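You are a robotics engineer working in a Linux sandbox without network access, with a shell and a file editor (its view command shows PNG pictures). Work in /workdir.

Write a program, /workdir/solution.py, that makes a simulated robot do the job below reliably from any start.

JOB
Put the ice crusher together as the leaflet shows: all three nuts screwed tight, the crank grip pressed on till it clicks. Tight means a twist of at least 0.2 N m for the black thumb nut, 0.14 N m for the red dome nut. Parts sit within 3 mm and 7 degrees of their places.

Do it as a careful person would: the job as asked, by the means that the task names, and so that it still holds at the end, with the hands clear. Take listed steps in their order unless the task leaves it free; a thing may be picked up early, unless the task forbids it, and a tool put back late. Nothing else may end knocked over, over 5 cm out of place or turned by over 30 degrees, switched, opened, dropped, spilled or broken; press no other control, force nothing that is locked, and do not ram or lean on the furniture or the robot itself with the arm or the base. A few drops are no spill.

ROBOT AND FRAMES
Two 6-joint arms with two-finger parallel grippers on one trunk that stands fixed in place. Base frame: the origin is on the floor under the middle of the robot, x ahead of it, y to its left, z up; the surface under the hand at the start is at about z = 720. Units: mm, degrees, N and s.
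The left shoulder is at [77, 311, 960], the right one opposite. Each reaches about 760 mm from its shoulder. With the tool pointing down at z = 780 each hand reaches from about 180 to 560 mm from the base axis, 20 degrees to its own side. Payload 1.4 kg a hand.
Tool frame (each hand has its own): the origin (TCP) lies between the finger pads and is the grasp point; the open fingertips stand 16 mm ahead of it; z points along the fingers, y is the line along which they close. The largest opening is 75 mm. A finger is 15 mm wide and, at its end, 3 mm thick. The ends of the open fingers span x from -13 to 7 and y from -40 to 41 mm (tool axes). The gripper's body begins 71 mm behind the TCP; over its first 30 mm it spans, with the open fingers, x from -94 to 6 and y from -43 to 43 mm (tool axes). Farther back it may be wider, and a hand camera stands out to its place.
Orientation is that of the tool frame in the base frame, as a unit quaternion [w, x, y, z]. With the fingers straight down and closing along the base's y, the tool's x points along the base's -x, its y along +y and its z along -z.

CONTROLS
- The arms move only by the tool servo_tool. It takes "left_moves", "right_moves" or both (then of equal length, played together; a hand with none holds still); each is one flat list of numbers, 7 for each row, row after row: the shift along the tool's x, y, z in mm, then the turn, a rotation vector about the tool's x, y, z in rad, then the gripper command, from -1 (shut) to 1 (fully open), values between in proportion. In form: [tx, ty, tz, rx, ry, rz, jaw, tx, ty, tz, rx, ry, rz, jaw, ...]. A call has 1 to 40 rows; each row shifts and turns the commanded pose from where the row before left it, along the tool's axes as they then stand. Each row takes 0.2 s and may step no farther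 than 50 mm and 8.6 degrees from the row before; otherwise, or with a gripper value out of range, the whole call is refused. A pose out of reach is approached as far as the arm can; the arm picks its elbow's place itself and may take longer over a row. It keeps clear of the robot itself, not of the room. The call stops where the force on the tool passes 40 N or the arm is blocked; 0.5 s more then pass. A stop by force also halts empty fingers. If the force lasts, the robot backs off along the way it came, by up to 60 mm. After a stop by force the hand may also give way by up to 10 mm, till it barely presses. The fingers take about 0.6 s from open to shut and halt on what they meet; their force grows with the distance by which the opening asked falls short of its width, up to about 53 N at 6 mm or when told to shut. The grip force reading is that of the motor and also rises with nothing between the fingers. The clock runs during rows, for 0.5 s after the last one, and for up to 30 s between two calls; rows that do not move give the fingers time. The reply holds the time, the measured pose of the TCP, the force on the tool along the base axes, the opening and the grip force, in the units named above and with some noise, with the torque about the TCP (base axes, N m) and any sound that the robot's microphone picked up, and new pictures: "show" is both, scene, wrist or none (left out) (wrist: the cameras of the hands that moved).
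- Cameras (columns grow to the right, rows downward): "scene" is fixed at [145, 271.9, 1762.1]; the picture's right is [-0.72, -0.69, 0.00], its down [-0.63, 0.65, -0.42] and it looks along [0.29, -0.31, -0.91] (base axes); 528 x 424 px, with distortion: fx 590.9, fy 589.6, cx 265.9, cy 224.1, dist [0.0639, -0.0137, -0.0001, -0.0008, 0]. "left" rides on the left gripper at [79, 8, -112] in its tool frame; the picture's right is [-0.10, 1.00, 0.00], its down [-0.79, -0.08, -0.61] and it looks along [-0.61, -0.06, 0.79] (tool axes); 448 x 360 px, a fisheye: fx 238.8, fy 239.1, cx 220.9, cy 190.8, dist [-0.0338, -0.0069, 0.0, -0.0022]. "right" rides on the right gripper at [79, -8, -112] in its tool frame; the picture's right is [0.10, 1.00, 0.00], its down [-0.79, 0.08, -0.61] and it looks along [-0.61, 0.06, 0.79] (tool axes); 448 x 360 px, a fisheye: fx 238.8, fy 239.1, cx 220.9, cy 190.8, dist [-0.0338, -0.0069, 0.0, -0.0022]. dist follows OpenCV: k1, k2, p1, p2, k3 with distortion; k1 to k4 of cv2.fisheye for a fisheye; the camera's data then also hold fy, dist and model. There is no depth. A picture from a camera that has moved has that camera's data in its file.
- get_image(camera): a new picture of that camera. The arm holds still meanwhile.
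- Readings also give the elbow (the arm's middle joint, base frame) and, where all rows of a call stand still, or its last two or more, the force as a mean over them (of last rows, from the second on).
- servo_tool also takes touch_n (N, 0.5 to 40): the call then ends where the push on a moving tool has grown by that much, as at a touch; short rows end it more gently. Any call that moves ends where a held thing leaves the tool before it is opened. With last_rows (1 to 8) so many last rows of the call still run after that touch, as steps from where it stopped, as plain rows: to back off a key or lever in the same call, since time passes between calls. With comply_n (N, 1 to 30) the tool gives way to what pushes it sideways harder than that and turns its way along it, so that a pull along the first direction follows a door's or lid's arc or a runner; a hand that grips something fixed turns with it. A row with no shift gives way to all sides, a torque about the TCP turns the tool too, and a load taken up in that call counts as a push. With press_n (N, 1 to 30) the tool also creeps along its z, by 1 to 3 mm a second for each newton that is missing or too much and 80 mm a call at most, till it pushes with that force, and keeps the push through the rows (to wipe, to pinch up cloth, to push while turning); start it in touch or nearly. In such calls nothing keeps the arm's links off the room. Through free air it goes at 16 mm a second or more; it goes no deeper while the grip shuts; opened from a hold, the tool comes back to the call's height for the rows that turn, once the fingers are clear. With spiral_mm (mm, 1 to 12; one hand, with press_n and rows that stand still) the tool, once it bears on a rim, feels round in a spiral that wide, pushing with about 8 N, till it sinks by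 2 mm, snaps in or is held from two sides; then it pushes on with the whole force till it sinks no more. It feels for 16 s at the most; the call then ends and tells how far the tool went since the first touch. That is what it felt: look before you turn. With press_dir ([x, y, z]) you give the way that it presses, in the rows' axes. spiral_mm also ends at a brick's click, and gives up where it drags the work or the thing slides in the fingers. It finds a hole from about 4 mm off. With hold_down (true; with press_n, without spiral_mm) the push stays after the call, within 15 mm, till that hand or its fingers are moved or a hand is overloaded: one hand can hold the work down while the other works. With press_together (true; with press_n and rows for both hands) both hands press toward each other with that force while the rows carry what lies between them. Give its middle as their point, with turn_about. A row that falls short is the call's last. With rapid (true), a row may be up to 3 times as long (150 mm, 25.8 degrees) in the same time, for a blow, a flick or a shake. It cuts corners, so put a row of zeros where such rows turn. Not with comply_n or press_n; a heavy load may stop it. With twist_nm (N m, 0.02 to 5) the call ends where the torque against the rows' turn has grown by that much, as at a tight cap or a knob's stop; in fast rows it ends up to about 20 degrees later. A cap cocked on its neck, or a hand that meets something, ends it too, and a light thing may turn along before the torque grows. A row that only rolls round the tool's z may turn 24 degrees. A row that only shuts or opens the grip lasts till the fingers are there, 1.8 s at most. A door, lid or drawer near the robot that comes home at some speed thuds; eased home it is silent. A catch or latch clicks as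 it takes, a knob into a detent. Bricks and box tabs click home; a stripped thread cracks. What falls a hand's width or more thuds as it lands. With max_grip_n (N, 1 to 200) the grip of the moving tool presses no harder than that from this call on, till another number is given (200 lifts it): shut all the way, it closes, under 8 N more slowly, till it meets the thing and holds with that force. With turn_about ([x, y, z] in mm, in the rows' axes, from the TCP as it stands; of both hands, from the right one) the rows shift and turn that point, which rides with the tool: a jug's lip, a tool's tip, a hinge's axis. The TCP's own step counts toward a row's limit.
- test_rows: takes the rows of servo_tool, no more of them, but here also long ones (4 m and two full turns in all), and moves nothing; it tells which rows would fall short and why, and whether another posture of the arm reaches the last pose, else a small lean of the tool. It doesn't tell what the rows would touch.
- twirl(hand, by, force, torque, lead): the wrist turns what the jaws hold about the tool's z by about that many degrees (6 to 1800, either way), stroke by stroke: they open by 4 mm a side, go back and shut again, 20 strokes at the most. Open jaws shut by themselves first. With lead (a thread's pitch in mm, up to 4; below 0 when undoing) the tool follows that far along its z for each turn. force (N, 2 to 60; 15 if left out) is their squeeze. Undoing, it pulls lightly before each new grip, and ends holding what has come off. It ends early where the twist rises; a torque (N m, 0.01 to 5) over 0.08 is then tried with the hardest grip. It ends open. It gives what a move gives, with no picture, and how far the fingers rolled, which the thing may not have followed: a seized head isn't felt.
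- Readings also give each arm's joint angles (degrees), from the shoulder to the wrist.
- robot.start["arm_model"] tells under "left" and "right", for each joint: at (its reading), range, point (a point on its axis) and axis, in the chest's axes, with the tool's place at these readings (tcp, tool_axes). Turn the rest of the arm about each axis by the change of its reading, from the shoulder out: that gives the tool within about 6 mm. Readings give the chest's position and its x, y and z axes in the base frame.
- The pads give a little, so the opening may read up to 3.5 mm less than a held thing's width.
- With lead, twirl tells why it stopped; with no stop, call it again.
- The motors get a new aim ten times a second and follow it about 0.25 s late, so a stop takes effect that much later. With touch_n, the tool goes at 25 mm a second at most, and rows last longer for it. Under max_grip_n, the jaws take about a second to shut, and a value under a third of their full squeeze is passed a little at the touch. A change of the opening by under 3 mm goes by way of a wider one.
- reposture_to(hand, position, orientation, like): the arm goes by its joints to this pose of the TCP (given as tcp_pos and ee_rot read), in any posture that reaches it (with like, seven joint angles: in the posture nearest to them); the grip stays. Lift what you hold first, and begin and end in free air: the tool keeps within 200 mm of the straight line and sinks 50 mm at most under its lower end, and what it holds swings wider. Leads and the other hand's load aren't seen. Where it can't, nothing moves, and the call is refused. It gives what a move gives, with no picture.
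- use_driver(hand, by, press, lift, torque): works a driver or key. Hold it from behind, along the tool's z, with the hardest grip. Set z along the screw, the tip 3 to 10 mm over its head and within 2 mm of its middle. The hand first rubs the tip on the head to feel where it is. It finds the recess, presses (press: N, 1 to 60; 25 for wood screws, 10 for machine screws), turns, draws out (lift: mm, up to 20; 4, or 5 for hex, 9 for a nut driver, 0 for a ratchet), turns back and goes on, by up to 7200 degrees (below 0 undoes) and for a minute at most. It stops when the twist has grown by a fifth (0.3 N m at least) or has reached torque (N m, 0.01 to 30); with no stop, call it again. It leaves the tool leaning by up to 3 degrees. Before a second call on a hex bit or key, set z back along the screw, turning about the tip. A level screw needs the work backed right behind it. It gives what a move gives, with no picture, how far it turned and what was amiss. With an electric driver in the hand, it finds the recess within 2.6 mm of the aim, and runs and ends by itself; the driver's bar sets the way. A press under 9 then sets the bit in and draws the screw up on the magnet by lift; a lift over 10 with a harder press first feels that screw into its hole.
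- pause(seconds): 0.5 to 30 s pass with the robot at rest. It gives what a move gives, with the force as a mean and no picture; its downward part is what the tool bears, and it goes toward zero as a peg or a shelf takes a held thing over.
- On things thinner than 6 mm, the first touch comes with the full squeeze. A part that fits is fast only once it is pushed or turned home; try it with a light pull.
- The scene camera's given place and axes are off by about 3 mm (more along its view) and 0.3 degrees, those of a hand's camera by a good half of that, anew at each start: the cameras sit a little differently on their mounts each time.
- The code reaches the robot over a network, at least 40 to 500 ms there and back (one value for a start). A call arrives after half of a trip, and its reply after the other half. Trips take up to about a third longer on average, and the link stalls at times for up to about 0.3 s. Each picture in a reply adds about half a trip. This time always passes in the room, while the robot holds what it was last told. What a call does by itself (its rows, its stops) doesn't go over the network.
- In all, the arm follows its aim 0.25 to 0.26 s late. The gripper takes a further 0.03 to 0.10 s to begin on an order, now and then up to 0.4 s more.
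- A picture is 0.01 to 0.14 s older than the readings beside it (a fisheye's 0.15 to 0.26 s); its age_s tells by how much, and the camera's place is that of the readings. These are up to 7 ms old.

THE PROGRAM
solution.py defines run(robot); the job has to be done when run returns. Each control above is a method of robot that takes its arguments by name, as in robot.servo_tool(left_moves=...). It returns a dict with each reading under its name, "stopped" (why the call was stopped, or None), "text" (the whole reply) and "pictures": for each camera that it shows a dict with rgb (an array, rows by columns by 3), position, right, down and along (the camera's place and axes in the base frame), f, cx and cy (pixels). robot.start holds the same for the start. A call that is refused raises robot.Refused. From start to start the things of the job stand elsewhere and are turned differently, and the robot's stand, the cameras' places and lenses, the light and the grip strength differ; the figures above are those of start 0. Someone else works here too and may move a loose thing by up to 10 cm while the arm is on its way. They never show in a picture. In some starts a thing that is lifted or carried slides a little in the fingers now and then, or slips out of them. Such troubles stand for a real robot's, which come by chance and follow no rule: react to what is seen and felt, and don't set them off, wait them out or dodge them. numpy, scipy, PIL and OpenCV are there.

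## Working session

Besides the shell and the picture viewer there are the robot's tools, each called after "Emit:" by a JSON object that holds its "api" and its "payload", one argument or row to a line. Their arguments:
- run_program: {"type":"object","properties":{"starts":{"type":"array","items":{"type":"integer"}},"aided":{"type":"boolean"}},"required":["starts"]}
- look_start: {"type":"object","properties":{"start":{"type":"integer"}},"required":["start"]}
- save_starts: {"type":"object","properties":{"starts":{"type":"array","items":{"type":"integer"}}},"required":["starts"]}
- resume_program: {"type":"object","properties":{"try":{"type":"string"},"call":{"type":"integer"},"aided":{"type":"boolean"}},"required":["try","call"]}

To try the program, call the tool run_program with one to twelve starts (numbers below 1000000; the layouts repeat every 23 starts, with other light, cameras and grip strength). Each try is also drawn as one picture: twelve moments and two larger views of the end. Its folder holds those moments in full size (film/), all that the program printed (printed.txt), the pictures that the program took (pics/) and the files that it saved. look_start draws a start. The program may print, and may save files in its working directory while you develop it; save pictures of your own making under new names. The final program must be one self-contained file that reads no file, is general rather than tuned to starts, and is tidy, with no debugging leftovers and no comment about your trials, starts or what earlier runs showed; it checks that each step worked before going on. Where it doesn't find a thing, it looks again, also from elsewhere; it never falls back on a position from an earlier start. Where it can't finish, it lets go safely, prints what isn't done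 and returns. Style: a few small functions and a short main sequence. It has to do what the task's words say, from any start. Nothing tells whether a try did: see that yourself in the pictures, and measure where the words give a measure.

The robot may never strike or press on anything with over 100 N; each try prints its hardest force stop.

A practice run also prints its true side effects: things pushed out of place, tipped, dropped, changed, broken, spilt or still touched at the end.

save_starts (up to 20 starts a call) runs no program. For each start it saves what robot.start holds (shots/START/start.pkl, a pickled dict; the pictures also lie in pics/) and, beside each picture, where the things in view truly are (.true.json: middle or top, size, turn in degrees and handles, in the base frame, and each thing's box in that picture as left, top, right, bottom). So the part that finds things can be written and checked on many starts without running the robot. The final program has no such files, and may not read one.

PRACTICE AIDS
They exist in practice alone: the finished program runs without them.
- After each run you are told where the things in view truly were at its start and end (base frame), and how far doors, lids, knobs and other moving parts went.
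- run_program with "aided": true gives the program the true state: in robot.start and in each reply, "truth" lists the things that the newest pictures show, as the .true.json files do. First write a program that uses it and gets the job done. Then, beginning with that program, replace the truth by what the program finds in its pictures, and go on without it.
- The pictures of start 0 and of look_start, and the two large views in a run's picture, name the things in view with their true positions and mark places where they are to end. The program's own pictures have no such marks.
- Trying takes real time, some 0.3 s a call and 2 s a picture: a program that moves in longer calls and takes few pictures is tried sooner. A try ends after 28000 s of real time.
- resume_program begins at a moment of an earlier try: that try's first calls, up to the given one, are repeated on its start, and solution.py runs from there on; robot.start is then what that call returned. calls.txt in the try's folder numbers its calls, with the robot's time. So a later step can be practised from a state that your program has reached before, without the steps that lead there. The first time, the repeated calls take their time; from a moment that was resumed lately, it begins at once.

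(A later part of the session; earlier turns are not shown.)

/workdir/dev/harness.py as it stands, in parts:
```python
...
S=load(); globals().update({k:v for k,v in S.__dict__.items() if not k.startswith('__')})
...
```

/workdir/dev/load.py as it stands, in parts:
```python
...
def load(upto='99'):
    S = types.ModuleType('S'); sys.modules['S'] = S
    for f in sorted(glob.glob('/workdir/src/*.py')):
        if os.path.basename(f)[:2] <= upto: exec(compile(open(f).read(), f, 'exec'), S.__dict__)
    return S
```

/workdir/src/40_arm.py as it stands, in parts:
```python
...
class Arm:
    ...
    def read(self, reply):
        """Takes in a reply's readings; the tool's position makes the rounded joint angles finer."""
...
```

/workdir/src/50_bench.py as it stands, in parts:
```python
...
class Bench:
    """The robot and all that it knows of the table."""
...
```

```bash
cd /workdir; cat src/70_hands*
```

```text
# ---------------------------------------------------------------- taking parts and laying them down

SURE = .16                              # the least support for a thing that is really there


def glance(bench, arm, part):
    """Measures a part's pose afresh."""
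    view = bench.look(arm, part)
    if support([view], part) < SURE:
        raise Setback(f'the {part.name} is not where it should be')
    if part.parent is None:
        bench.lay(part, part.T, view.camera.T[:3, 3])


def holds(arm, part):
    return max(KINDS[part.name].width - 6, .3) < arm.width < KINDS[part.name].width + 4


def take(bench, arm, part, pinch):
    """Pinches a part and lifts it."""
    lift = HOVER if part.parent is None else KINDS[part.name].clear + 20
    arm.jaw = opening(part.name, 26) / 37.5 - 1
    bench.visit(arm, withdrawn(part.T @ pinch, lift))
    glance(bench, arm, part)
    arm.go(withdrawn(part.T @ pinch, 14), within=2.5)
    glance(bench, arm, part)
    arm.go(part.T @ pinch, 6, within=2)
    arm.open_to(0)
    if not holds(arm, part):
        raise Setback(f'the fingers missed the {part.name}')
    miss, across = to_twist(inv(arm.hand.T) @ part.T @ pinch), np.cross([0, 1, 0], pinch[2, :3])
    miss[1], miss[3:] = 0, miss[3:] - across * (across @ miss[3:])      # the pads centre it and square it up
    part.put(from_twist(miss) @ inv(pinch), arm.hand, IN_HAND)
    arm.load = part
    if not arm.go(raised(arm.hand.T, lift)) or not holds(arm, part):
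        raise Setback(f'the {part.name} did not come up')
    glance(bench, arm, part)
    part.put(part.local, arm.hand, IN_HAND)


def let_go(arm, name, up):
    """Opens the fingers and draws them away."""
    arm.open_to(max(opening(name, 14), arm.width))
    arm.load = None
    arm.go(withdrawn(arm.hand.T, up))


def set_down(bench, arm, T):
    """Lays the held part down where it touches the table with the hand at T."""
    part = arm.load
    bench.travel(arm, raised(T, 30))
    glance(bench, arm, part)
    skin = moved(T @ part.local, part.skin)
    T = raised(T, (bench.ground(skin) - skin[:, 2]).max())
    arm.go(raised(T, 6), within=3)
    arm.go(T, 3, free=False)
    bench.lay(part, settled(part))
    let_go(arm, part.name, HOVER)
    part.info = firmness(5, 5, 1, 1, 1, 8)
    glance(bench, arm, part)


def settled(part):
    """The pose into which a part tips when it is let go: on its foot, on its side or on its head."""
    axis, tilt = part.T[:3, 2], tilt_of(part.T)
    by = (90 * round(tilt / 90) - tilt) * unit(np.cross(UP, axis))
    middle = moved(part.T, part.middle)
    return from_twist(np.r_[middle, by]) @ shift(*-middle) @ part.T


def fetch(bench, part, goals):
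    """Gets a part into a hand, by way of the table if it must be turned or passed over; gives the hand and the goal."""
    for _ in range(4):
        plan = choose(bench, part, goals)
        if plan:
            take(bench, plan[0], part, plan[1])
            return plan[0], plan[2]
        plan = choose_detour(bench, part, goals)
        if not plan:
            break
        take(bench, plan[0], part, plan[1])
        set_down(bench, plan[0], plan[2])
    raise Setback(f'no hand can take the {part.name} to its place')


# ---------------------------------------------------------------- fitting parts

PUSH = 2.2
ASIDES = ((0, 0), (0, 0), (-1.3, 0), (1.3, 0), (0, 0), (0, 1.3), (0, -1.3), (-2.6, 0), (2.6, 0), (0, 0))
MOUTHS = {'housing': [(-STUD, 0, 22), (STUD, 0, 22)], 'hopper': [(-STUD, 0, 0), (STUD, 0, 0)]}


def zigzag(sway, roll=0):
    """Swings of the wrist's joints that rub a part sideways over a rim."""
    swing, time = np.zeros((27, 6)), np.arange(1, 25) * 2 * np.pi
    swing[:24, 4], swing[:24, 5] = np.linspace(.6, 1, 24) * sway * np.sin(time / 8), roll * np.sin(time / 12)
    return swing


class Fitting:
    """A held part on its way to its seat."""

    def __init__(self, bench, arm, seat):
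        self.bench, self.arm, self.part, self.seat = bench, arm, arm.load, seat
        self.kind, self.mouths = KINDS[self.part.name], np.array(MOUTHS.get(self.part.name, [(0, 0, 0)]), float)

    def over(self, rise):
        """The hand's pose with the part so far over its seat."""
        return raised(self.seat.T, rise) @ inv(self.part.local)

    def misses(self):
        """From the part's holes to where they belong."""
        return moved(self.seat.T, self.mouths) - moved(self.part.T, self.mouths)

    def rise(self):
        return -self.misses()[:, 2].min()

    def look(self):
        view = watch(self.bench, self.arm, self.seat, self.part)
        if not holds(self.arm, self.part) or support([view], self.part) < SURE * .7:
            raise Setback(f'the {self.part.name} has slipped')
        return view

    def approach(self):
        self.bench.travel(self.arm, self.over(self.kind.clear + 22))
        view = self.look()
        if self.kind.clear > self.kind.entry + 15:
            self.arm.go(self.over(self.kind.clear + 10), 8, within=2)
        return view

    def hover(self):
        self.arm.go(self.over(self.kind.entry + 6), 8, within=2)
        self.arm.anchor()
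        return self.look()

    def align(self, aside):
        """Brings the holes over their places, but so many mm outward and sideways."""
        offset = (spin(2, self.arm.q[0]) @ shift(*aside))[:3, 3]
        for _ in range(5):
            if np.hypot(*(self.misses() + offset)[:, :2].T).max() > .6:
                self.arm.nudge(moved(self.part.T, self.mouths), self.misses() + offset)

    def touch(self):
        """A picture hardly tells how far off the part is; but now it bears on a rim of known height."""
        ray = unit(self.part.T[:3, 3] - self.arm.camera.T[:3, 3])
        slide = ray * np.clip((self.kind.entry - .2 - self.rise()) / ray[2], -5, 5)
        own = np.r_[ray @ self.part.T[:3, :3], 0, 0, 0]
        self.part.put(inv(self.arm.hand.T) @ shift(*slide) @ self.part.T, self.arm.hand, IN_HAND + 8 * np.outer(own, own))

    def sunk(self):
        """Whether the part has gone on; if it seems so, it must also go deeper."""
        if self.rise() < self.kind.entry - 1.5:
            self.arm.lean(min(self.rise() - self.kind.release, 5), PUSH + 1)
        return self.rise() < self.kind.entry - 3.5

    def peck(self, aside, roll=0):
        """One try at setting the part on; it is lifted again if that fails."""
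        self.align(aside)
        self.arm.lean(self.rise() - self.kind.entry, PUSH)
        if self.sunk():
            return True
        self.look()
        if len(self.mouths) == 1 and self.rise() > self.kind.entry - 2.5:
            self.touch()
        if np.hypot(*self.misses()[:, :2].T).max() < 2.5:
            self.arm.lean(0, PUSH, zigzag(2, roll))
            if self.sunk():
                return True
        self.arm.hoist(self.kind.entry + 4 - self.rise())
        if not 0 < self.rise() - self.kind.entry < 10 or np.hypot(*self.misses()[:, :2].T).max() > 6:
            self.hover()
        return False

    def enter(self):
        self.hover()
        if not any(self.peck(aside) for aside in ASIDES):
            raise Setback(f'the {self.part.name} does not go on')

    def lower(self):
        for _ in range(3):
            self.arm.go(self.over(self.kind.release - 2), 5, free=False)
            if self.rise() < self.kind.release + 2.5:
                break
            self.arm.lean(0, PUSH + 1, zigzag(2))

    def release(self, rise=0):
        """Lets go, and checks that the part then sits so far over its seat."""
        self.part.put(raised(self.seat.local, rise), self.seat.parent, SEATED)
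        let_go(self.arm, self.part.name, max(50, self.kind.clear - self.kind.release + 15))
        check_seat(self.bench, self.arm, self.part, self.seat, rise)


def watch(bench, arm, seat, part):
    """Measures the assembly under a seat, and the part that belongs there."""
    stand = bench.part('stand')
    view = bench.look(arm, *seat.parent.chain(), part)
    if support([view], *[b for b in bench.parts if stand in b.chain()]) < SURE:
        raise Setback('the stand is not where it should be')
    stand.belief = stand.local
    return view


def check_seat(bench, arm, part, seat, rise=0):
    """Makes sure that a part sits so far over its seat; else it is noted where it hangs."""
    for attempt in range(3):
        if attempt:
            arm, T = choose_view(bench, moved(seat.T, part.middle * 1.6 * UP), [arm], attempt - 1)
            bench.visit(arm, T)
        part.put(raised(seat.local, rise), seat.parent, firmness(.7, .7, 3, 2, 2, 3))
        view = watch(bench, arm, seat, part)
        off = to_twist(inv(part.belief) @ part.local)
        if support([view], part) > SURE and abs(off[2]) < 2.2 and np.hypot(*off[3:5]) < 5:
            return part.put(part.belief @ spin(2, off[5]), seat.parent, SEATED)
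    poses = []
    for height in np.arange(0, KINDS[part.name].entry + 3, 6):
        part.put(raised(seat.local, height), seat.parent, firmness(2, 2, 3, 5, 5, 5))
        sweep([view], part, [part])
        fit([view], [part], [part], (4, 2))
        poses.append((support([view], part), part.local))
    part.put(max(poses, key=lambda pair: pair[0])[1], seat.parent, LEANING)
    raise Setback(f'the {part.name} does not sit right')


def hex_corners(view, rotor):
    """For each heading from 0 to 59 degrees: how clearly the rotor's hexagon shows an edge there."""
    toward = heading(view.camera.T[:3, 3] - rotor.T[:3, 3])
    angles = (toward + wrap(np.arange(60) - toward, 60) + np.array([-7, 7])[:, None, None]) * DEG
    points = np.stack(np.broadcast_arrays(7.8 * np.cos(angles), 7.8 * np.sin(angles), np.arange(89.5, 96)[:, None]), -1)
    before, after = np.median(lookup(view.rgb, view.project(points + rotor.T[:3, 3])), axis=1)
    return np.linalg.norm(after - before, axis=1)


def engage(fitting, view):
    """Sets the crank on the rotor's hexagon, and then turns it along the stand."""
    seat, rotor, arm = fitting.seat, fitting.seat.parent, fitting.arm
    straight, corners = seat.local, hex_corners(view, rotor) + hex_corners(fitting.hover(), rotor)
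    phase = corners.argmax() + 30 - heading(seat.T[:2, 0])
    for trial in (0, 0, 10, -10, 20, -20, 30, 0):
        seat.local = straight @ spin(2, wrap(phase + trial, 60))
        fitting.hover()
        if any(fitting.peck(aside, 4) for aside in ASIDES[:3]):
            fitting.lower()
            seat.local = straight
            arm.go(fitting.over(0), 3, free=False)
            return
    raise Setback('the crank does not go on')


def press(fitting):
    """Pushes the grip down, harder and harder, till it clicks."""
    arm = fitting.arm
    for force in range(4, 40, 3):
        arm.bear(force)
        if 'click' in arm.reply['text']:
            break
    clicked = 'click' in arm.reply['text']
    arm.bear(0)
    if not clicked:
        raise Setback('the grip does not click')


# ---------------------------------------------------------------- screwing

TIGHT = {'nut': .34, 'dome': .24}       # N m beyond the joints' friction, with a margin


class Screwing:
    """A hand that turns a nut down its thread, stroke by stroke."""

    def __init__(self, bench, nut, seat):
        self.bench, self.nut, self.seat, self.idle = bench, nut, seat, [.08]
        plan = choose_strokes(bench, nut, shift(*seat.T[:3, 3]))
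        if not plan:
            raise Setback(f'no hand can turn the {nut.name}')
        self.arm, self.pinch, self.first, self.last = plan

    def hold(self, angle, rise=0):
        return shift(*self.seat.T[:2, 3], self.nut.T[2, 3] + rise) @ spin(2, angle) @ self.pinch

    def swing(self, start, end, rise, **options):
        angles = np.linspace(start, end, int(abs(end - start) / 7.5) + 2)[1:]
        return self.arm.follow([self.arm.model.joints_for(self.hold(a, rise)) for a in angles], **options)

    def measure(self):
        self.nut.put(shift(*self.seat.local[:2, 3], self.nut.local[2, 3]), self.seat.parent, firmness(.5, .5, 1.5, 1, 1, 3))
        if support([watch(self.bench, self.arm, self.seat, self.nut)], self.nut) < SURE * .7:
            raise Setback(f'the {self.nut.name} has come off')
        self.nut.local[2, 3] = np.clip(self.nut.local[2, 3], self.seat.local[2, 3], self.seat.local[2, 3] + 8)

    def reach(self):
        self.arm.jaw = opening(self.nut.name, 12) / 37.5 - 1
        self.bench.visit(self.arm, self.hold(self.first, 30))
        self.measure()

    def grip(self, force):
        self.arm.go(self.hold(self.first, 1.5), 6, within=2)
        self.arm.open_to(0, force)

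    def go_back(self):
        """Lets go and swings to where a stroke begins."""
        self.arm.open_to(opening(self.nut.name, 12))
        turn = heading((self.arm.hand.T @ inv(self.pinch))[:2, 0])
        middle = (self.first + self.last) / 2
        self.swing(middle + wrap(turn - middle), self.first, 2)
        self.arm.anchor()

    def stroke(self):
        """A light stroke; tells whether the nut ran free all the way."""
        self.grip(15)
        free = self.swing(self.first, self.last, 0, free=False, twist_nm=.12)
        self.idle += [self.arm.twist] * free
        return free

    def wring(self):
        """A slow and firm stroke; tells whether the nut got tight."""
        self.grip(40)
        wanted = TIGHT[self.nut.name] + np.clip(np.median(self.idle), 0, .2)
        for angle in np.arange(self.first - 4, max(self.last, self.first - 90), -4):
            self.arm.follow([self.arm.model.joints_for(self.hold(angle, 1))], free=False)
            if self.arm.twist > wanted:
                self.arm.send([self.arm.q])
                return True
        return False

    def run(self):
        self.reach()
        for count in range(1, int(4500 / (self.first - self.last))):
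            free = self.stroke()
            self.go_back()
            if not free:
                if self.wring():
                    let_go(self.arm, self.nut.name, 50)
                    return check_seat(self.bench, self.arm, self.nut, self.seat)
                self.go_back()
            if count % 3 == 0 or not free:
                self.measure()
        raise Setback(f'the {self.nut.name} does not get tight')


def mount(bench, part, x=0):
    """Takes a part to its seat, x along the part beneath, and makes it fast."""
    kind, stand = KINDS[part.name], bench.part('stand')
    seat = Body('seat', local=shift(x, 0, kind.seat), parent=bench.part(kind.base))
    turns = (0, 180) if part.name in ('housing', 'hopper', 'crank') else TURNS
    arm, goal = fetch(bench, part, [pose(seat.T[:3, 3], stand.T[:3, :3]) @ spin(2, turn) for turn in turns])
    seat.local = seat.local @ spin(2, heading((inv(seat.T) @ goal)[:2, 0]))
    fitting = Fitting(bench, arm, seat)
    view = fitting.approach()
    if part.name == 'crank':
        engage(fitting, view)
    else:
        fitting.enter()
        press(fitting) if part.name == 'grip' else fitting.lower()
    fitting.release(kind.release if part.name in TIGHT else 0)
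    if part.name in TIGHT:
        Screwing(bench, part, seat).run()
```

```bash
cd /workdir; cat dev/harness.py dev/tr.py dev/load.py dev/last.sh
```

```text
import sys, pickle, time, json, os
sys.path.insert(0,'/workdir/dev')
from load import *
S=load(); globals().update({k:v for k,v in S.__dict__.items() if not k.startswith('__')})
class Logged:
    def __init__(s,robot): s.r=robot; s.log=[]; s.start=robot.start; s.Refused=robot.Refused; s.n=0
    def __getattr__(s,name):
        f=getattr(s.r,name)
        def g(**kw):
            t=time.time(); rep=f(**kw); s.n+=1; s.log.append(dict(call=name,kw=kw,rep=rep,real=time.time()-t)); return rep
        return g
    def save(s): pickle.dump(s.log,open('log.pkl','wb'))
def extra(rep):
    skip = ('tcp_pos', 'ee_rot', 'contact_force', 'moment', 'width', 'grip_force', 'joint angles', 'elbow', 'chest', 'joints allow', 'time_s', 'truth')
    return [l for l in rep['text'].split('\n') if not any(k in l.split(':')[0] for k in skip)]
import viz
NAMES={'crusher stand':'stand','steel catch cup':'cup','red mill housing':'housing','brass bush':'bush','toothed ring':'ring','toothed rotor':'rotor','white hopper':'hopper','blue hopper lid':'lid','crank arm':'crank','black thumb nut':'nut','red dome nut':'dome','black crank grip':'grip','crusher parts board':'board'}
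MID=dict(stand=73.5,cup=34,housing=63,bush=6,ring=19.5,rotor=49,hopper=25,lid=12,crank=11,nut=7.5,dome=10,grip=17,board=4.5)
def truth_of(n):
    out=[]
    for k in range(n%23,40,23):
        for c in ('scene','left','right'):
            for t in json.load(open(f'/workdir/shots/{k}/pics/000_{c}.true.json'))['things']:
                if t['name'] in NAMES and not any(o['name']==t['name'] and np.allclose(o['centre'],t['centre'],atol=3) for o in out): out.append(t)
    return out
def true_pose(t):
    g=NAMES[t['name']]; return shift(*t['centre'])@spin(2,t['yaw'])@shift(-31.5*(g=='crank'),0,-MID[g])
def from_truth(bench,n=0):
    for t in truth_of(n):
        g=NAMES[t['name']]; T=true_pose(t); T[2,3]=720 if abs(T[2,3]-720)<2 else 729 if abs(T[2,3]-729)<2 else T[2,3]
        if g=='crank' and n==0: T=pickle.load(open('/workdir/tmp/hands0.pkl','rb'))['crank']
        if g=='board': bench.board.put(T,None,FLAT)
        else: bench.parts.append(Body(g,SHAPES[g],T,None,FLAT))
def part(bench,name,k=0): return [p for p in bench.parts if p.name==name][k]
def checkpoint(bench,name,**more):
    r=bench.robot
    for o in [bench]+bench.arms: o.robot=None
    pickle.dump((bench,more),open(f'ck_{name}.pkl','wb'))
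    for o in [bench]+bench.arms: o.robot=r
    print('CHECKPOINT',name,'call',r.n)
def restore(robot,run,name):
    bench,more=pickle.load(open(f'/workdir/runs/{run}/ck_{name}.pkl','rb'))
    for p in bench.parts:
        if p.info is not None and np.array_equal(p.info,getattr(S,'SEATED',0)): p.info=S.SEATED
    for o in [bench]+bench.arms: o.robot=robot
    bench.more=more
    return bench
def snap(view,name,bodies=None):
    os.makedirs('ov',exist_ok=True); cv2.imwrite(f'ov/{name}.png',viz.draw(S,view,bodies,2,text=name))
def begin(robot,n=0):
    import builtins; f=open('dev.txt','w',1); sys.stdout=f; r=Logged(robot); r.n=n; return r
def tell(a,tag):
    print('%-10s t %.1f'%(tag,a.reply['time_s']),'p',a.hand.T[:3,3].round(1),'lead',(a.command-a.q).round(1),'F',a.force,'w',a.width,a.reply[a.side+'_grip_force'],a.reply['stopped'] or '',*extra(a.reply))
def truth_rel(rep,*names):
    T=rep.get('truth') or []
    for t in T:
        if NAMES.get(t['name']) in names: print('   truth',NAMES[t['name']],t['centre'],'yaw',t['yaw'],'tilt',t['tilt'],t['foot_top_z'])
"""wraps the program's functions with terse logging"""
from harness import *
import functools
def truth_for(b,p):
    for e in b.robot.log[::-1]:
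        if e['call']=='get_image':
            c=moved(p.T,np.array([31.5*(p.name=='crank'),0,MID[p.name]])); ts=[t for t in e['rep'].get('truth') or [] if NAMES.get(t['name'])==p.name]
            if not ts: return None,None
            t=min(ts,key=lambda t:np.linalg.norm(t['centre']-c)); return t,c-t['centre']
def f1(v): return '['+' '.join('%.1f'%x for x in np.ravel(v))+']'
def wrap_(owner,name,before=None,after=None):
    f=getattr(owner,name)
    @functools.wraps(f)
    def g(*a,**k):
        if before: before(*a,**k)
        r=f(*a,**k)
        if after: after(r,*a,**k)
        return r
    setattr(owner,name,g)
def now(b): return 'c%d t%.0f'%(b.robot.n,max(a.reply['time_s'] for a in b.arms))
def after_look(v,b,arm,*subs):
    who=sys._getframe(2).f_code.co_name
    if who=='watch': who=sys._getframe(3).f_code.co_name+'<'+sys._getframe(4).f_code.co_name
    s='  look %s %s %s'%(now(b),who,arm.side[0])
    if subs:
        p=subs[-1]; t,e=truth_for(b,p); ray=unit(p.T[:3,3]-v.camera.T[:3,3])
        s+=' %s sup %.2f d%s'%(p.name,support([v],p),f1(to_twist(inv(p.belief)@p.local)))
        if t: s+=' err%s tilt %d/%.0f'%(f1(e),t['tilt'],tilt_of(p.T))+(' yaw %.0f'%wrap(heading(p.T[:2,0])-t['yaw'],180) if p.name in('housing','hopper','crank') else '')
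        if len(subs)>1: st=b.part('stand'); s+=' st %.2f'%support([v],*[x for x in b.parts if st in x.chain()]); t,e=truth_for(b,st); s+=f1(e[:2]) if t else ''
    print(s)
    b.robot.log[-1]['state']=dict(n=b.robot.n,who=who,cam=v.camera.T,hand=arm.hand.T,width=arm.width,side=arm.side,board=b.board.T,parts=[(p.name,p.T,bool(b.holder(p))) for p in b.parts],sub=b.parts.index(subs[-1]) if subs and subs[-1] in b.parts else None)
wrap_(S.Bench,'look',None,after_look)
def after_send(r,arm,*a,**k):
    x=[l[:110] for l in extra(arm.reply) if 'mean force' not in l and 'stops so far' not in l and 'torque grew' not in l]
    if x: print('  !',sys._getframe(2).f_code.co_name,'c%d'%arm.robot.n,*x)
wrap_(S.Arm,'send',None,after_send)
wrap_(S,'take',lambda b,arm,p,G: print(' take',p.name,now(b),arm.side,'pitch %.0f'%(180-tilt_of(G)),'at',f1(p.T[:3,3]),'q',arm.model.joints_for(p.T@G).round()),lambda r,b,arm,p,G: print('  width',arm.width))
wrap_(S.Fitting,'approach',None,lambda r,f: print('  q',f.arm.q.round()))
def after_lean(r,arm,drop,push,swing=None):
    f=sys._getframe(2).f_locals.get('self')
    if isinstance(f,S.Fitting): m=f.misses(); print('   %s %s rise %.1f'%('zig' if swing is not None else 'lean',f1(m[:,:2]),f.rise()-f.kind.entry))
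wrap_(S.Arm,'lean',None,after_lean)
wrap_(S.Fitting,'touch',None,lambda r,f: print('   touch',f1(f.misses()[:,:2])))
wrap_(S.Fitting,'lower',None,lambda r,f: print('   lowered %.1f'%f.rise()))
def after_bear(r,arm,push):
    f=sys._getframe(2).f_locals.get('fitting')
    if f: print('   bear',push,f1(f.misses()),'F',arm.force if hasattr(arm,'force') else arm.reply[arm.side+'_contact_force'])
wrap_(S.Arm,'bear',None,after_bear)
wrap_(S.Screwing,'reach',lambda s: print('  screw',s.arm.side,'pitch %.0f'%(180-tilt_of(s.pinch)),s.first,s.last))
wrap_(S.Screwing,'stroke',None,lambda r,s: print('   stroke',r,'M %.2f w %.1f'%(s.arm.twist,s.arm.width)))
def after_wring(r,s): print('   wring',r,now(s.bench),[e['rep'][s.arm.side+'_moment'][2] for e in s.bench.robot.log[-14:] if e['call']=='servo_tool'])
wrap_(S.Screwing,'wring',None,after_wring)
wrap_(S,'mount',lambda b,p,x=0: print('==',p.name,now(b)))
def port(old,robot):
    """a new Bench from an old checkpoint"""
    b=S.Bench(robot); b.board.put(old.board.T,None,S.FLAT); m={}
    for a,o in zip(b.arms,old.arms): a.model=o.model; a.camera.local=o.camera.local; a.friction=o.friction; a.command=o.command; a.jaw=o.jaw; a.read(robot.start); m[o.hand]=a.hand
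    for p in old.parts: m[p]=Body(p.name,SHAPES[p.name]); b.parts.append(m[p])
    for p in old.parts:
        if p.parent is None: m[p].put(p.T,None,S.FLAT)
        elif p.parent.name=='hand': m[p].put(p.local,m[p.parent],S.IN_HAND); b.holder(m[p]).load=m[p]
    for p in old.parts:
        if p.parent is not None and p.parent.name=='stand':
            k=S.KINDS[p.name]; base=b.part(k.base); L=inv(base.T)@b.part('stand').T@p.belief; m[p].put(shift(L[0,3]*(p.name=='nut'),0,k.seat)@spin(2,heading(L[:2,0])),base,S.SEATED)
    return b
import glob, types, sys, pickle, numpy as np, os
os.environ.setdefault('OMP_NUM_THREADS', '1')
np.set_printoptions(precision=2, suppress=True, linewidth=200)
def source(upto='99'):
    return ''.join(open(f).read() for f in sorted(glob.glob('/workdir/src/*.py')) if os.path.basename(f)[:2] <= upto)
def load(upto='99'):
    S = types.ModuleType('S'); sys.modules['S'] = S
    for f in sorted(glob.glob('/workdir/src/*.py')):
        if os.path.basename(f)[:2] <= upto: exec(compile(open(f).read(), f, 'exec'), S.__dict__)
    return S
#!/bin/bash
cd /workdir; d=$(ls -d runs/* | tail -1); echo $d; cut -c1-${1:-210} $d/dev.txt | tail -${2:-200}; grep -v '^$' $d/printed.txt | tail -8
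```

Emit:
{"api": "resume_program", "payload": {
  "try": "017_start23",
  "call": 400,
  "aided": true
}}

```text
start 23: the program crashed; ended at 1027 s after 0 calls; force stops 0; side effects: mill crank is still touched; picture: runs/021_start23/film.png
truly, at the start (base frame, mm): crusher stand middle [482.0, 14.0, 803.0], turned -90.0 degrees; steel catch cup middle [540.0, 184.0, 763.0], turned 3.0 degrees; red mill housing middle [467.0, 259.0, 792.0], turned 0.0 degrees; brass bush middle [618.0, 175.0, 726.0], turned -36.0 degrees; toothed ring middle [326.0, 73.0, 748.0], turned 4.0 degrees; toothed rotor middle [596.0, 11.0, 769.0], turned -100.0 degrees; white hopper middle [467.0, -231.0, 754.0], turned 0.0 degrees; blue hopper lid middle [347.0, -151.0, 741.0], turned 180.0 degrees; crank arm middle [263.0, -52.0, 738.0], turned 124.0 degrees; black thumb nut middle [333.0, -17.0, 736.0], turned -151.0 degrees; black thumb nut middle [427.0, 160.0, 736.0], turned 49.0 degrees; red dome nut middle [236.0, -173.0, 730.0], turned 64.0 degrees; black crank grip middle [587.0, 120.0, 737.0], turned -174.0 degrees; crusher parts board middle [422.0, 14.0, 724.0], turned -90.0 degrees; teal t-shirt middle [490.0, 478.0, 734.0]
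truly, at the end (base frame, mm): crusher stand middle [482.0, 14.0, 803.0], turned -90.0 degrees; steel catch cup middle [483.0, 14.0, 779.0], turned 0.0 degrees; red mill housing middle [481.0, 15.0, 882.0], turned -90.0 degrees; toothed rotor middle [481.0, 15.0, 886.0], turned -131.0 degrees; white hopper middle [481.0, 15.0, 878.0], turned 90.0 degrees; blue hopper lid middle [481.0, 14.0, 909.0], turned -150.0 degrees; crank arm middle [476.0, 37.0, 966.0], turned 90.0 degrees; black thumb nut middle [482.0, -64.0, 872.0], turned -74.0 degrees; black thumb nut middle [482.0, 92.0, 872.0], turned 56.0 degrees; red dome nut middle [236.0, -173.0, 730.0], turned 64.0 degrees; black crank grip middle [587.0, 120.0, 737.0], turned -174.0 degrees; crusher parts board middle [422.0, 14.0, 724.0], turned -90.0 degrees; leaflet middle [746.0, -70.0, 853.0], turned -91.0 degrees; teal t-shirt middle [490.0, 478.0, 734.0]
Traceback (most recent call last):
  File "solution.py", line 4, in run
    robot=begin(robot,400); old=restore(robot,'017_start23','crank_over'); b=port(old,robot); arm=b.arms[1]
                                                                             ~~~~^^^^^^^^^^^
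  File "/workdir/dev/tr.py", line 56, in port
    b=S.Bench(robot); b.board.put(old.board.T,None,S.FLAT); m={}
  File "/workdir/src/50_bench.py", line 41, in __init__
    self.robot, self.arms = robot, [Arm(robot, side) for side in ('left', 'right')]
                                    ~~~^^^^^^^^^^^^^
  File "/workdir/src/40_arm.py", line 100, in __init__
    mount = inv(self.model.shoulder @ forward(self.q)) @ camera_pose(robot.start['pictures'][side])
                                                                     ~~~~~~~~~~~~~~~~~~~~~~~^^^^^^
KeyError: 'left'
```

```bash
cd /workdir; python3 - <<'E'
s=open('dev/tr.py').read()
s=s.replace("b=S.Bench(robot); b.board","st=robot.start; robot.start=pickle.load(open('/workdir/shots/23/start.pkl','rb')); b=S.Bench(robot); robot.start=st; b.board")
open('dev/tr.py','w').write(s)
E
ls shots/23
```

```text
pics
start.pkl
```

Emit:
{"api": "resume_program", "payload": {
  "try": "017_start23",
  "call": 400,
  "aided": true
}}

```text
start 23: the program crashed; ended at 1756 s after 322 calls; force stops 0; side effects: mill grip is still touched; picture: runs/022_start23/film.png
truly, at the start (base frame, mm): crusher stand middle [482.0, 14.0, 803.0], turned -90.0 degrees; steel catch cup middle [540.0, 184.0, 763.0], turned 3.0 degrees; red mill housing middle [467.0, 259.0, 792.0], turned 0.0 degrees; brass bush middle [618.0, 175.0, 726.0], turned -36.0 degrees; toothed ring middle [326.0, 73.0, 748.0], turned 4.0 degrees; toothed rotor middle [596.0, 11.0, 769.0], turned -100.0 degrees; white hopper middle [467.0, -231.0, 754.0], turned 0.0 degrees; blue hopper lid middle [347.0, -151.0, 741.0], turned 180.0 degrees; crank arm middle [263.0, -52.0, 738.0], turned 124.0 degrees; black thumb nut middle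 [333.0, -17.0, 736.0], turned -151.0 degrees; black thumb nut middle [427.0, 160.0, 736.0], turned 49.0 degrees; red dome nut middle [236.0, -173.0, 730.0], turned 64.0 degrees; black crank grip middle [587.0, 120.0, 737.0], turned -174.0 degrees; crusher parts board middle [422.0, 14.0, 724.0], turned -90.0 degrees; teal t-shirt middle [490.0, 478.0, 734.0]
truly, at the end (base frame, mm): crusher stand middle [482.0, 14.0, 803.0], turned -90.0 degrees; steel catch cup middle [483.0, 14.0, 779.0], turned 0.0 degrees; red mill housing middle [481.0, 15.0, 882.0], turned -90.0 degrees; white hopper middle [481.0, 15.0, 878.0], turned 90.0 degrees; blue hopper lid middle [482.0, 15.0, 909.0], turned -150.0 degrees; crank arm middle [471.0, 44.0, 935.0], turned 108.0 degrees; black thumb nut middle [482.0, -64.0, 872.0], turned -74.0 degrees; black thumb nut middle [482.0, 92.0, 872.0], turned 57.0 degrees; red dome nut middle [481.0, 15.0, 946.0], turned 122.0 degrees; black crank grip middle [465.0, 70.0, 962.0], turned -149.0 degrees; crusher parts board middle [422.0, 14.0, 724.0], turned -90.0 degrees; folded teal t-shirt middle [402.0, -485.0, 749.0], turned 1.0 degrees; folded teal t-shirt middle [397.0, -467.0, 729.0], turned -1.0 degrees; leaflet middle [746.0, -70.0, 853.0], turned -91.0 degrees
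Traceback (most recent call last):
  File "solution.py", line 9, in run
    S.mount(b,b.part('grip'),PIN); checkpoint(b,'grip')
    ~~~~~~~^^^^^^^^^^^^^^^^^^^^^^
  File "/workdir/dev/tr.py", line 16, in g
    r=f(*a,**k)
  File "/workdir/src/70_hands.py", line 352, in mount
    fitting.enter()
    ~~~~~~~~~~~~~^^
  File "/workdir/src/70_hands.py", line 177, in enter
    raise Setback(f'the {self.part.name} does not go on')
S.Setback: the grip does not go on
```

```bash
cd /workdir; dev/last.sh
```

```text
runs/022_start23
  look c404 t1030 look<approach r crank sup 0.45 d[0.5 -0.1 -0.5 1.3 1.6 -0.4] err[-0.5 -1.4 1.4] tilt 3/2 yaw -0 st 0.59[-0.3 0.3]
  q [ 35.  41.  48.  59.  15. -26.]
  look c408 t1036 look<hover r crank sup 0.40 d[0.4 -0.1 -0.4 1.4 1.7 -0.3] err[-0.3 -1.2 1.5] tilt 1/0 yaw -0 st 0.52[-0.4 -0.5]
  look c411 t1040 look<hover r crank sup 0.32 d[0.3 -0.0 -0.3 1.1 0.8 -1.7] err[1.0 -1.0 2.1] tilt 0/1 yaw -2 st 0.49[-0.4 0.2]
   lean [0.3 -0.7] rise 0.5
  look c415 t1049 look<peck r crank sup 0.35 d[0.3 -0.0 -0.4 1.0 1.0 -0.9] err[1.1 -0.3 1.9] tilt 1/0 yaw -2 st 0.49[-0.5 0.9]
   touch [-0.3 -2.3]
   zig [-1.0 -3.7] rise -0.5
   lean [-0.0 0.2] rise -9.4
   lean [-0.3 0.2] rise -10.1
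   lowered 1.8
  look c429 t1082 check_seat<release r crank sup 0.24 d[-0.5 0.1 -6.8 -1.0 -1.5 3.3] err[1.1 0.4 -4.1] tilt 5/2 yaw -2 st 0.49[-0.8 1.5]
  look c434 t1090 check_seat<release r crank sup 0.45 d[0.3 0.3 -0.9 0.8 4.4 5.8] err[-0.1 2.0 -1.8] tilt 5/5 yaw 1 st 0.52[-0.8 1.0]
CHECKPOINT crank call 434
== dome c434 t1090
 take dome c434 t1090 left pitch 42 at [236.0 -173.0 720.0] q [-65.  48. 106. -13. -16.  15.]
  look c439 t1107 glance l dome sup 0.76 d[-0.9 -2.0 0.0 0.0 -0.0 -0.0] err[1.4 -1.7 0.0] tilt 0/0
  look c444 t1114 glance l dome sup 0.65 d[0.1 -0.0 0.0 -0.0 -0.0 -0.0] err[1.5 -1.6 0.0] tilt 0/0
  look c450 t1122 glance l dome sup 0.44 d[0.4 0.3 -0.8 -0.1 0.3 0.0] err[2.4 -1.8 0.6] tilt 0/0
  width 23.7
  look c453 t1130 look<approach l dome sup 0.44 d[0.2 0.4 0.3 0.6 0.8 0.0] err[-0.7 0.2 1.2] tilt 0/1 st 0.35[-0.0 0.1]
  q [-34.  24.  80.  34.   0.  -3.]
  look c456 t1134 look<hover l dome sup 0.51 d[0.3 0.3 0.2 0.5 0.5 0.0] err[-0.6 0.4 0.4] tilt 1/0 st 0.40[-0.3 0.2]
   lean [1.5 -1.2] rise -3.2
   lean [1.4 -1.7] rise -3.5
  look c460 t1141 look<peck l dome sup 0.40 d[0.1 0.3 0.2 0.3 0.7 0.0] err[-0.1 0.3 0.3] tilt 0/2 st 0.41[-0.1 0.5]
   touch [5.9 -3.4]
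  look c467 t1151 look<hover l dome sup 0.42 d[0.0 0.1 -0.3 0.3 -1.2 -0.0] err[-5.2 1.7 1.6] tilt 2/1 st 0.43[-0.4 -0.4]
   lean [-0.6 -0.4] rise 1.2
  look c474 t1166 look<peck l dome sup 0.35 d[0.0 -0.0 -0.3 0.8 -0.6 -0.0] err[-4.4 2.3 2.1] tilt 1/2 st 0.43[-0.5 -0.1]
   touch [-4.9 2.4]
  look c478 t1171 look<hover l dome sup 0.40 d[0.1 -0.2 0.2 -1.1 0.9 0.0] err[-1.2 -0.0 0.5] tilt 2/1 st 0.41[-0.4 -0.4]
   lean [0.9 0.0] rise -3.7
   lean [1.5 0.8] rise -3.9
   lowered 6.5
  look c485 t1184 check_seat<release l dome sup 0.59 d[-0.3 1.0 0.8 -0.2 -0.3 0.0] err[0.8 0.2 -0.3] tilt 0/0 st 0.43[0.3 0.7]
  screw left pitch 42 25 -90
  look c488 t1190 measure<reach l dome sup 0.57 d[-0.1 0.2 1.0 -0.3 -0.2 -0.0] err[0.6 0.6 -0.3] tilt 0/0 st 0.45[-0.8 1.3]
   stroke True M 0.14 w 24.1
   stroke True M 0.11 w 24.3
   stroke True M 0.07 w 24.3
  look c510 t1246 measure<run l dome sup 0.57 d[0.1 0.2 0.2 -0.2 -0.4 -0.0] err[0.1 -0.2 0.1] tilt 0/1 st 0.43[-1.0 0.5]
   stroke True M 0.11 w 24.1
   stroke True M 0.15 w 24.5
   stroke True M 0.10 w 24.4
  look c533 t1303 measure<run l dome sup 0.56 d[0.1 0.3 -0.8 -0.3 -0.1 -0.0] err[0.2 0.1 0.2] tilt 0/1 st 0.43[-1.1 0.8]
   stroke True M 0.12 w 24.3
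   stroke True M 0.07 w 24.4
   stroke True M 0.09 w 24.2
  look c552 t1358 measure<run l dome sup 0.58 d[0.1 0.3 -0.8 -0.4 -0.3 -0.0] err[-0.0 -0.1 0.3] tilt 0/1 st 0.43[-1.0 0.6]
   stroke True M 0.11 w 24.1
   stroke True M 0.11 w 24.3
   stroke True M 0.12 w 24.4
  look c574 t1410 measure<run l dome sup 0.58 d[-0.0 0.3 -1.0 -0.4 -0.3 -0.0] err[-0.3 -0.2 0.4] tilt 0/1 st 0.43[-1.1 0.6]
   stroke True M 0.09 w 24.5
   stroke True M 0.13 w 24.2
   stroke True M 0.08 w 24.5
  look c593 t1460 measure<run l dome sup 0.57 d[0.1 0.3 -1.0 -0.4 -0.3 -0.0] err[-0.2 -0.2 0.5] tilt 0/1 st 0.44[-1.1 0.7]
   stroke True M 0.13 w 24.5
   stroke True M 0.14 w 24.2
   stroke True M 0.12 w 24.2
  look c616 t1517 measure<run l dome sup 0.58 d[-0.2 0.3 -1.2 -0.6 -0.1 0.0] err[-0.7 -0.4 0.5] tilt 0/1 st 0.46[-1.1 0.5]
   stroke True M 0.14 w 24.3
   stroke False M -0.26 w 23.7
   wring True c640 t1562 [-0.02, -0.26, -0.01, -0.08, 0.07, 0.04, 0.02, 0.24, 0.31, 0.32, 0.3, 0.44, 0.18]
  look c643 t1565 check_seat<run l dome sup 0.55 d[-0.1 0.4 1.3 -0.9 -0.1 0.0] err[-0.1 -0.4 0.1] tilt 0/1 st 0.46[-0.8 0.3]
CHECKPOINT dome call 643
== grip c643 t1565
 take grip c643 t1565 left pitch 30 at [587.0 120.0 720.0] q [-15.  64.  62.  31. -20.  34.]
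  look c646 t1573 glance l grip sup 0.66 d[1.7 -1.8 -0.0 0.0 0.0 -0.0] err[-1.9 1.6 -0.0] tilt 0/0
  look c648 t1576 glance l grip sup 0.63 d[0.1 -0.6 -0.0 0.0 0.0 -0.0] err[-2.0 2.2 -0.0] tilt 0/0
  look c655 t1586 glance l grip sup 0.67 d[-0.3 1.3 0.6 0.7 -0.3 0.0] err[-1.1 2.5 -0.8] tilt 0/1
  width 21.4
  look c658 t1592 look<approach l grip sup 0.63 d[-0.2 0.2 -0.1 0.4 0.2 0.0] err[-0.3 0.4 0.7] tilt 1/1 st 0.42[-0.5 0.0]
  q [-28.  25.  71.  55.  -3.   1.]
  look c661 t1596 look<hover l grip sup 0.57 d[-0.2 0.1 -0.1 0.3 -0.1 0.0] err[0.1 0.0 1.4] tilt 1/1 st 0.44[-0.4 -0.2]
   lean [1.6 -1.1] rise -2.0
   lean [1.5 -0.9] rise -2.9
  look c669 t1613 look<peck l grip sup 0.58 d[-0.1 0.3 -0.2 0.4 -0.1 0.0] err[0.4 0.8 1.0] tilt 2/2 st 0.46[-0.1 0.2]
   touch [3.0 -1.9]
   lean [0.4 -0.0] rise 0.5
  look c674 t1623 look<peck l grip sup 0.58 d[0.0 -0.0 -0.3 -0.2 -0.4 -0.0] err[-2.0 2.2 1.8] tilt 2/2 st 0.45[-0.1 0.3]
   touch [0.8 0.1]
   zig [0.7 0.5] rise -0.5
   lean [1.4 -0.1] rise -0.3
  look c680 t1640 look<peck l grip sup 0.58 d[-0.0 0.1 -0.1 -0.0 -0.0 -0.0] err[-1.2 2.3 1.8] tilt 2/2 st 0.45[-0.1 0.2]
   touch [1.2 0.1]
   zig [0.9 0.0] rise -0.5
   lean [-0.8 0.6] rise -0.3
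  look c685 t1654 look<peck l grip sup 0.61 d[-0.0 0.1 -0.0 -0.1 0.0 -0.0] err[-1.5 1.7 2.5] tilt 2/2 st 0.45[-0.1 0.5]
   touch [-0.3 0.6]
   zig [-0.7 0.5] rise -0.5
   lean [0.6 0.6] rise -0.4
  look c690 t1668 look<peck l grip sup 0.58 d[0.0 0.1 -0.2 -0.1 -0.2 -0.0] err[-1.7 2.0 2.6] tilt 2/2 st 0.46[-0.2 -0.0]
   touch [0.5 0.1]
   zig [-0.2 -0.1] rise -0.3
   lean [-0.5 -0.9] rise 0.1
  look c695 t1682 look<peck l grip sup 0.59 d[-0.1 0.1 -0.1 -0.1 -0.1 -0.0] err[-1.8 2.8 2.7] tilt 2/2 st 0.45[0.1 0.8]
   touch [0.1 0.0]
   zig [-0.3 0.1] rise -0.6
   lean [0.8 0.6] rise -0.1
  look c700 t1696 look<peck l grip sup 0.58 d[-0.0 0.1 -0.1 -0.1 -0.1 -0.0] err[-1.5 2.3 2.7] tilt 2/3 st 0.45[-0.0 0.5]
   touch [0.8 0.4]
   zig [0.3 0.4] rise -0.5
   lean [2.1 -0.5] rise -0.6
  look c705 t1711 look<peck l grip sup 0.55 d[-0.0 0.0 -0.1 -0.1 0.4 -0.0] err[-1.9 3.1 2.3] tilt 3/3 st 0.45[-0.0 0.9]
   touch [2.7 -0.2]
   lean [-2.1 0.8] rise -0.2
  look c711 t1723 look<peck l grip sup 0.60 d[-0.1 0.1 -0.1 -0.1 -0.3 -0.0] err[-1.6 3.4 2.5] tilt 2/2 st 0.45[0.0 1.1]
   touch [-1.9 1.0]
   zig [-2.1 1.5] rise -0.4
   lean [-0.8 0.5] rise -0.0
  look c720 t1746 look<peck l grip sup 0.59 d[-0.0 0.1 -0.2 -0.2 -0.2 -0.0] err[-1.8 2.9 2.8] tilt 2/3 st 0.45[-0.0 0.6]
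   touch [-1.4 -0.0]
   zig [-1.5 0.3] rise -0.7
  File "/workdir/dev/tr.py", line 16, in g
    r=f(*a,**k)
  File "/workdir/src/70_hands.py", line 352, in mount
    fitting.enter()
    ~~~~~~~~~~~~~^^
  File "/workdir/src/70_hands.py", line 177, in enter
    raise Setback(f'the {self.part.name} does not go on')
S.Setback: the grip does not go on
```

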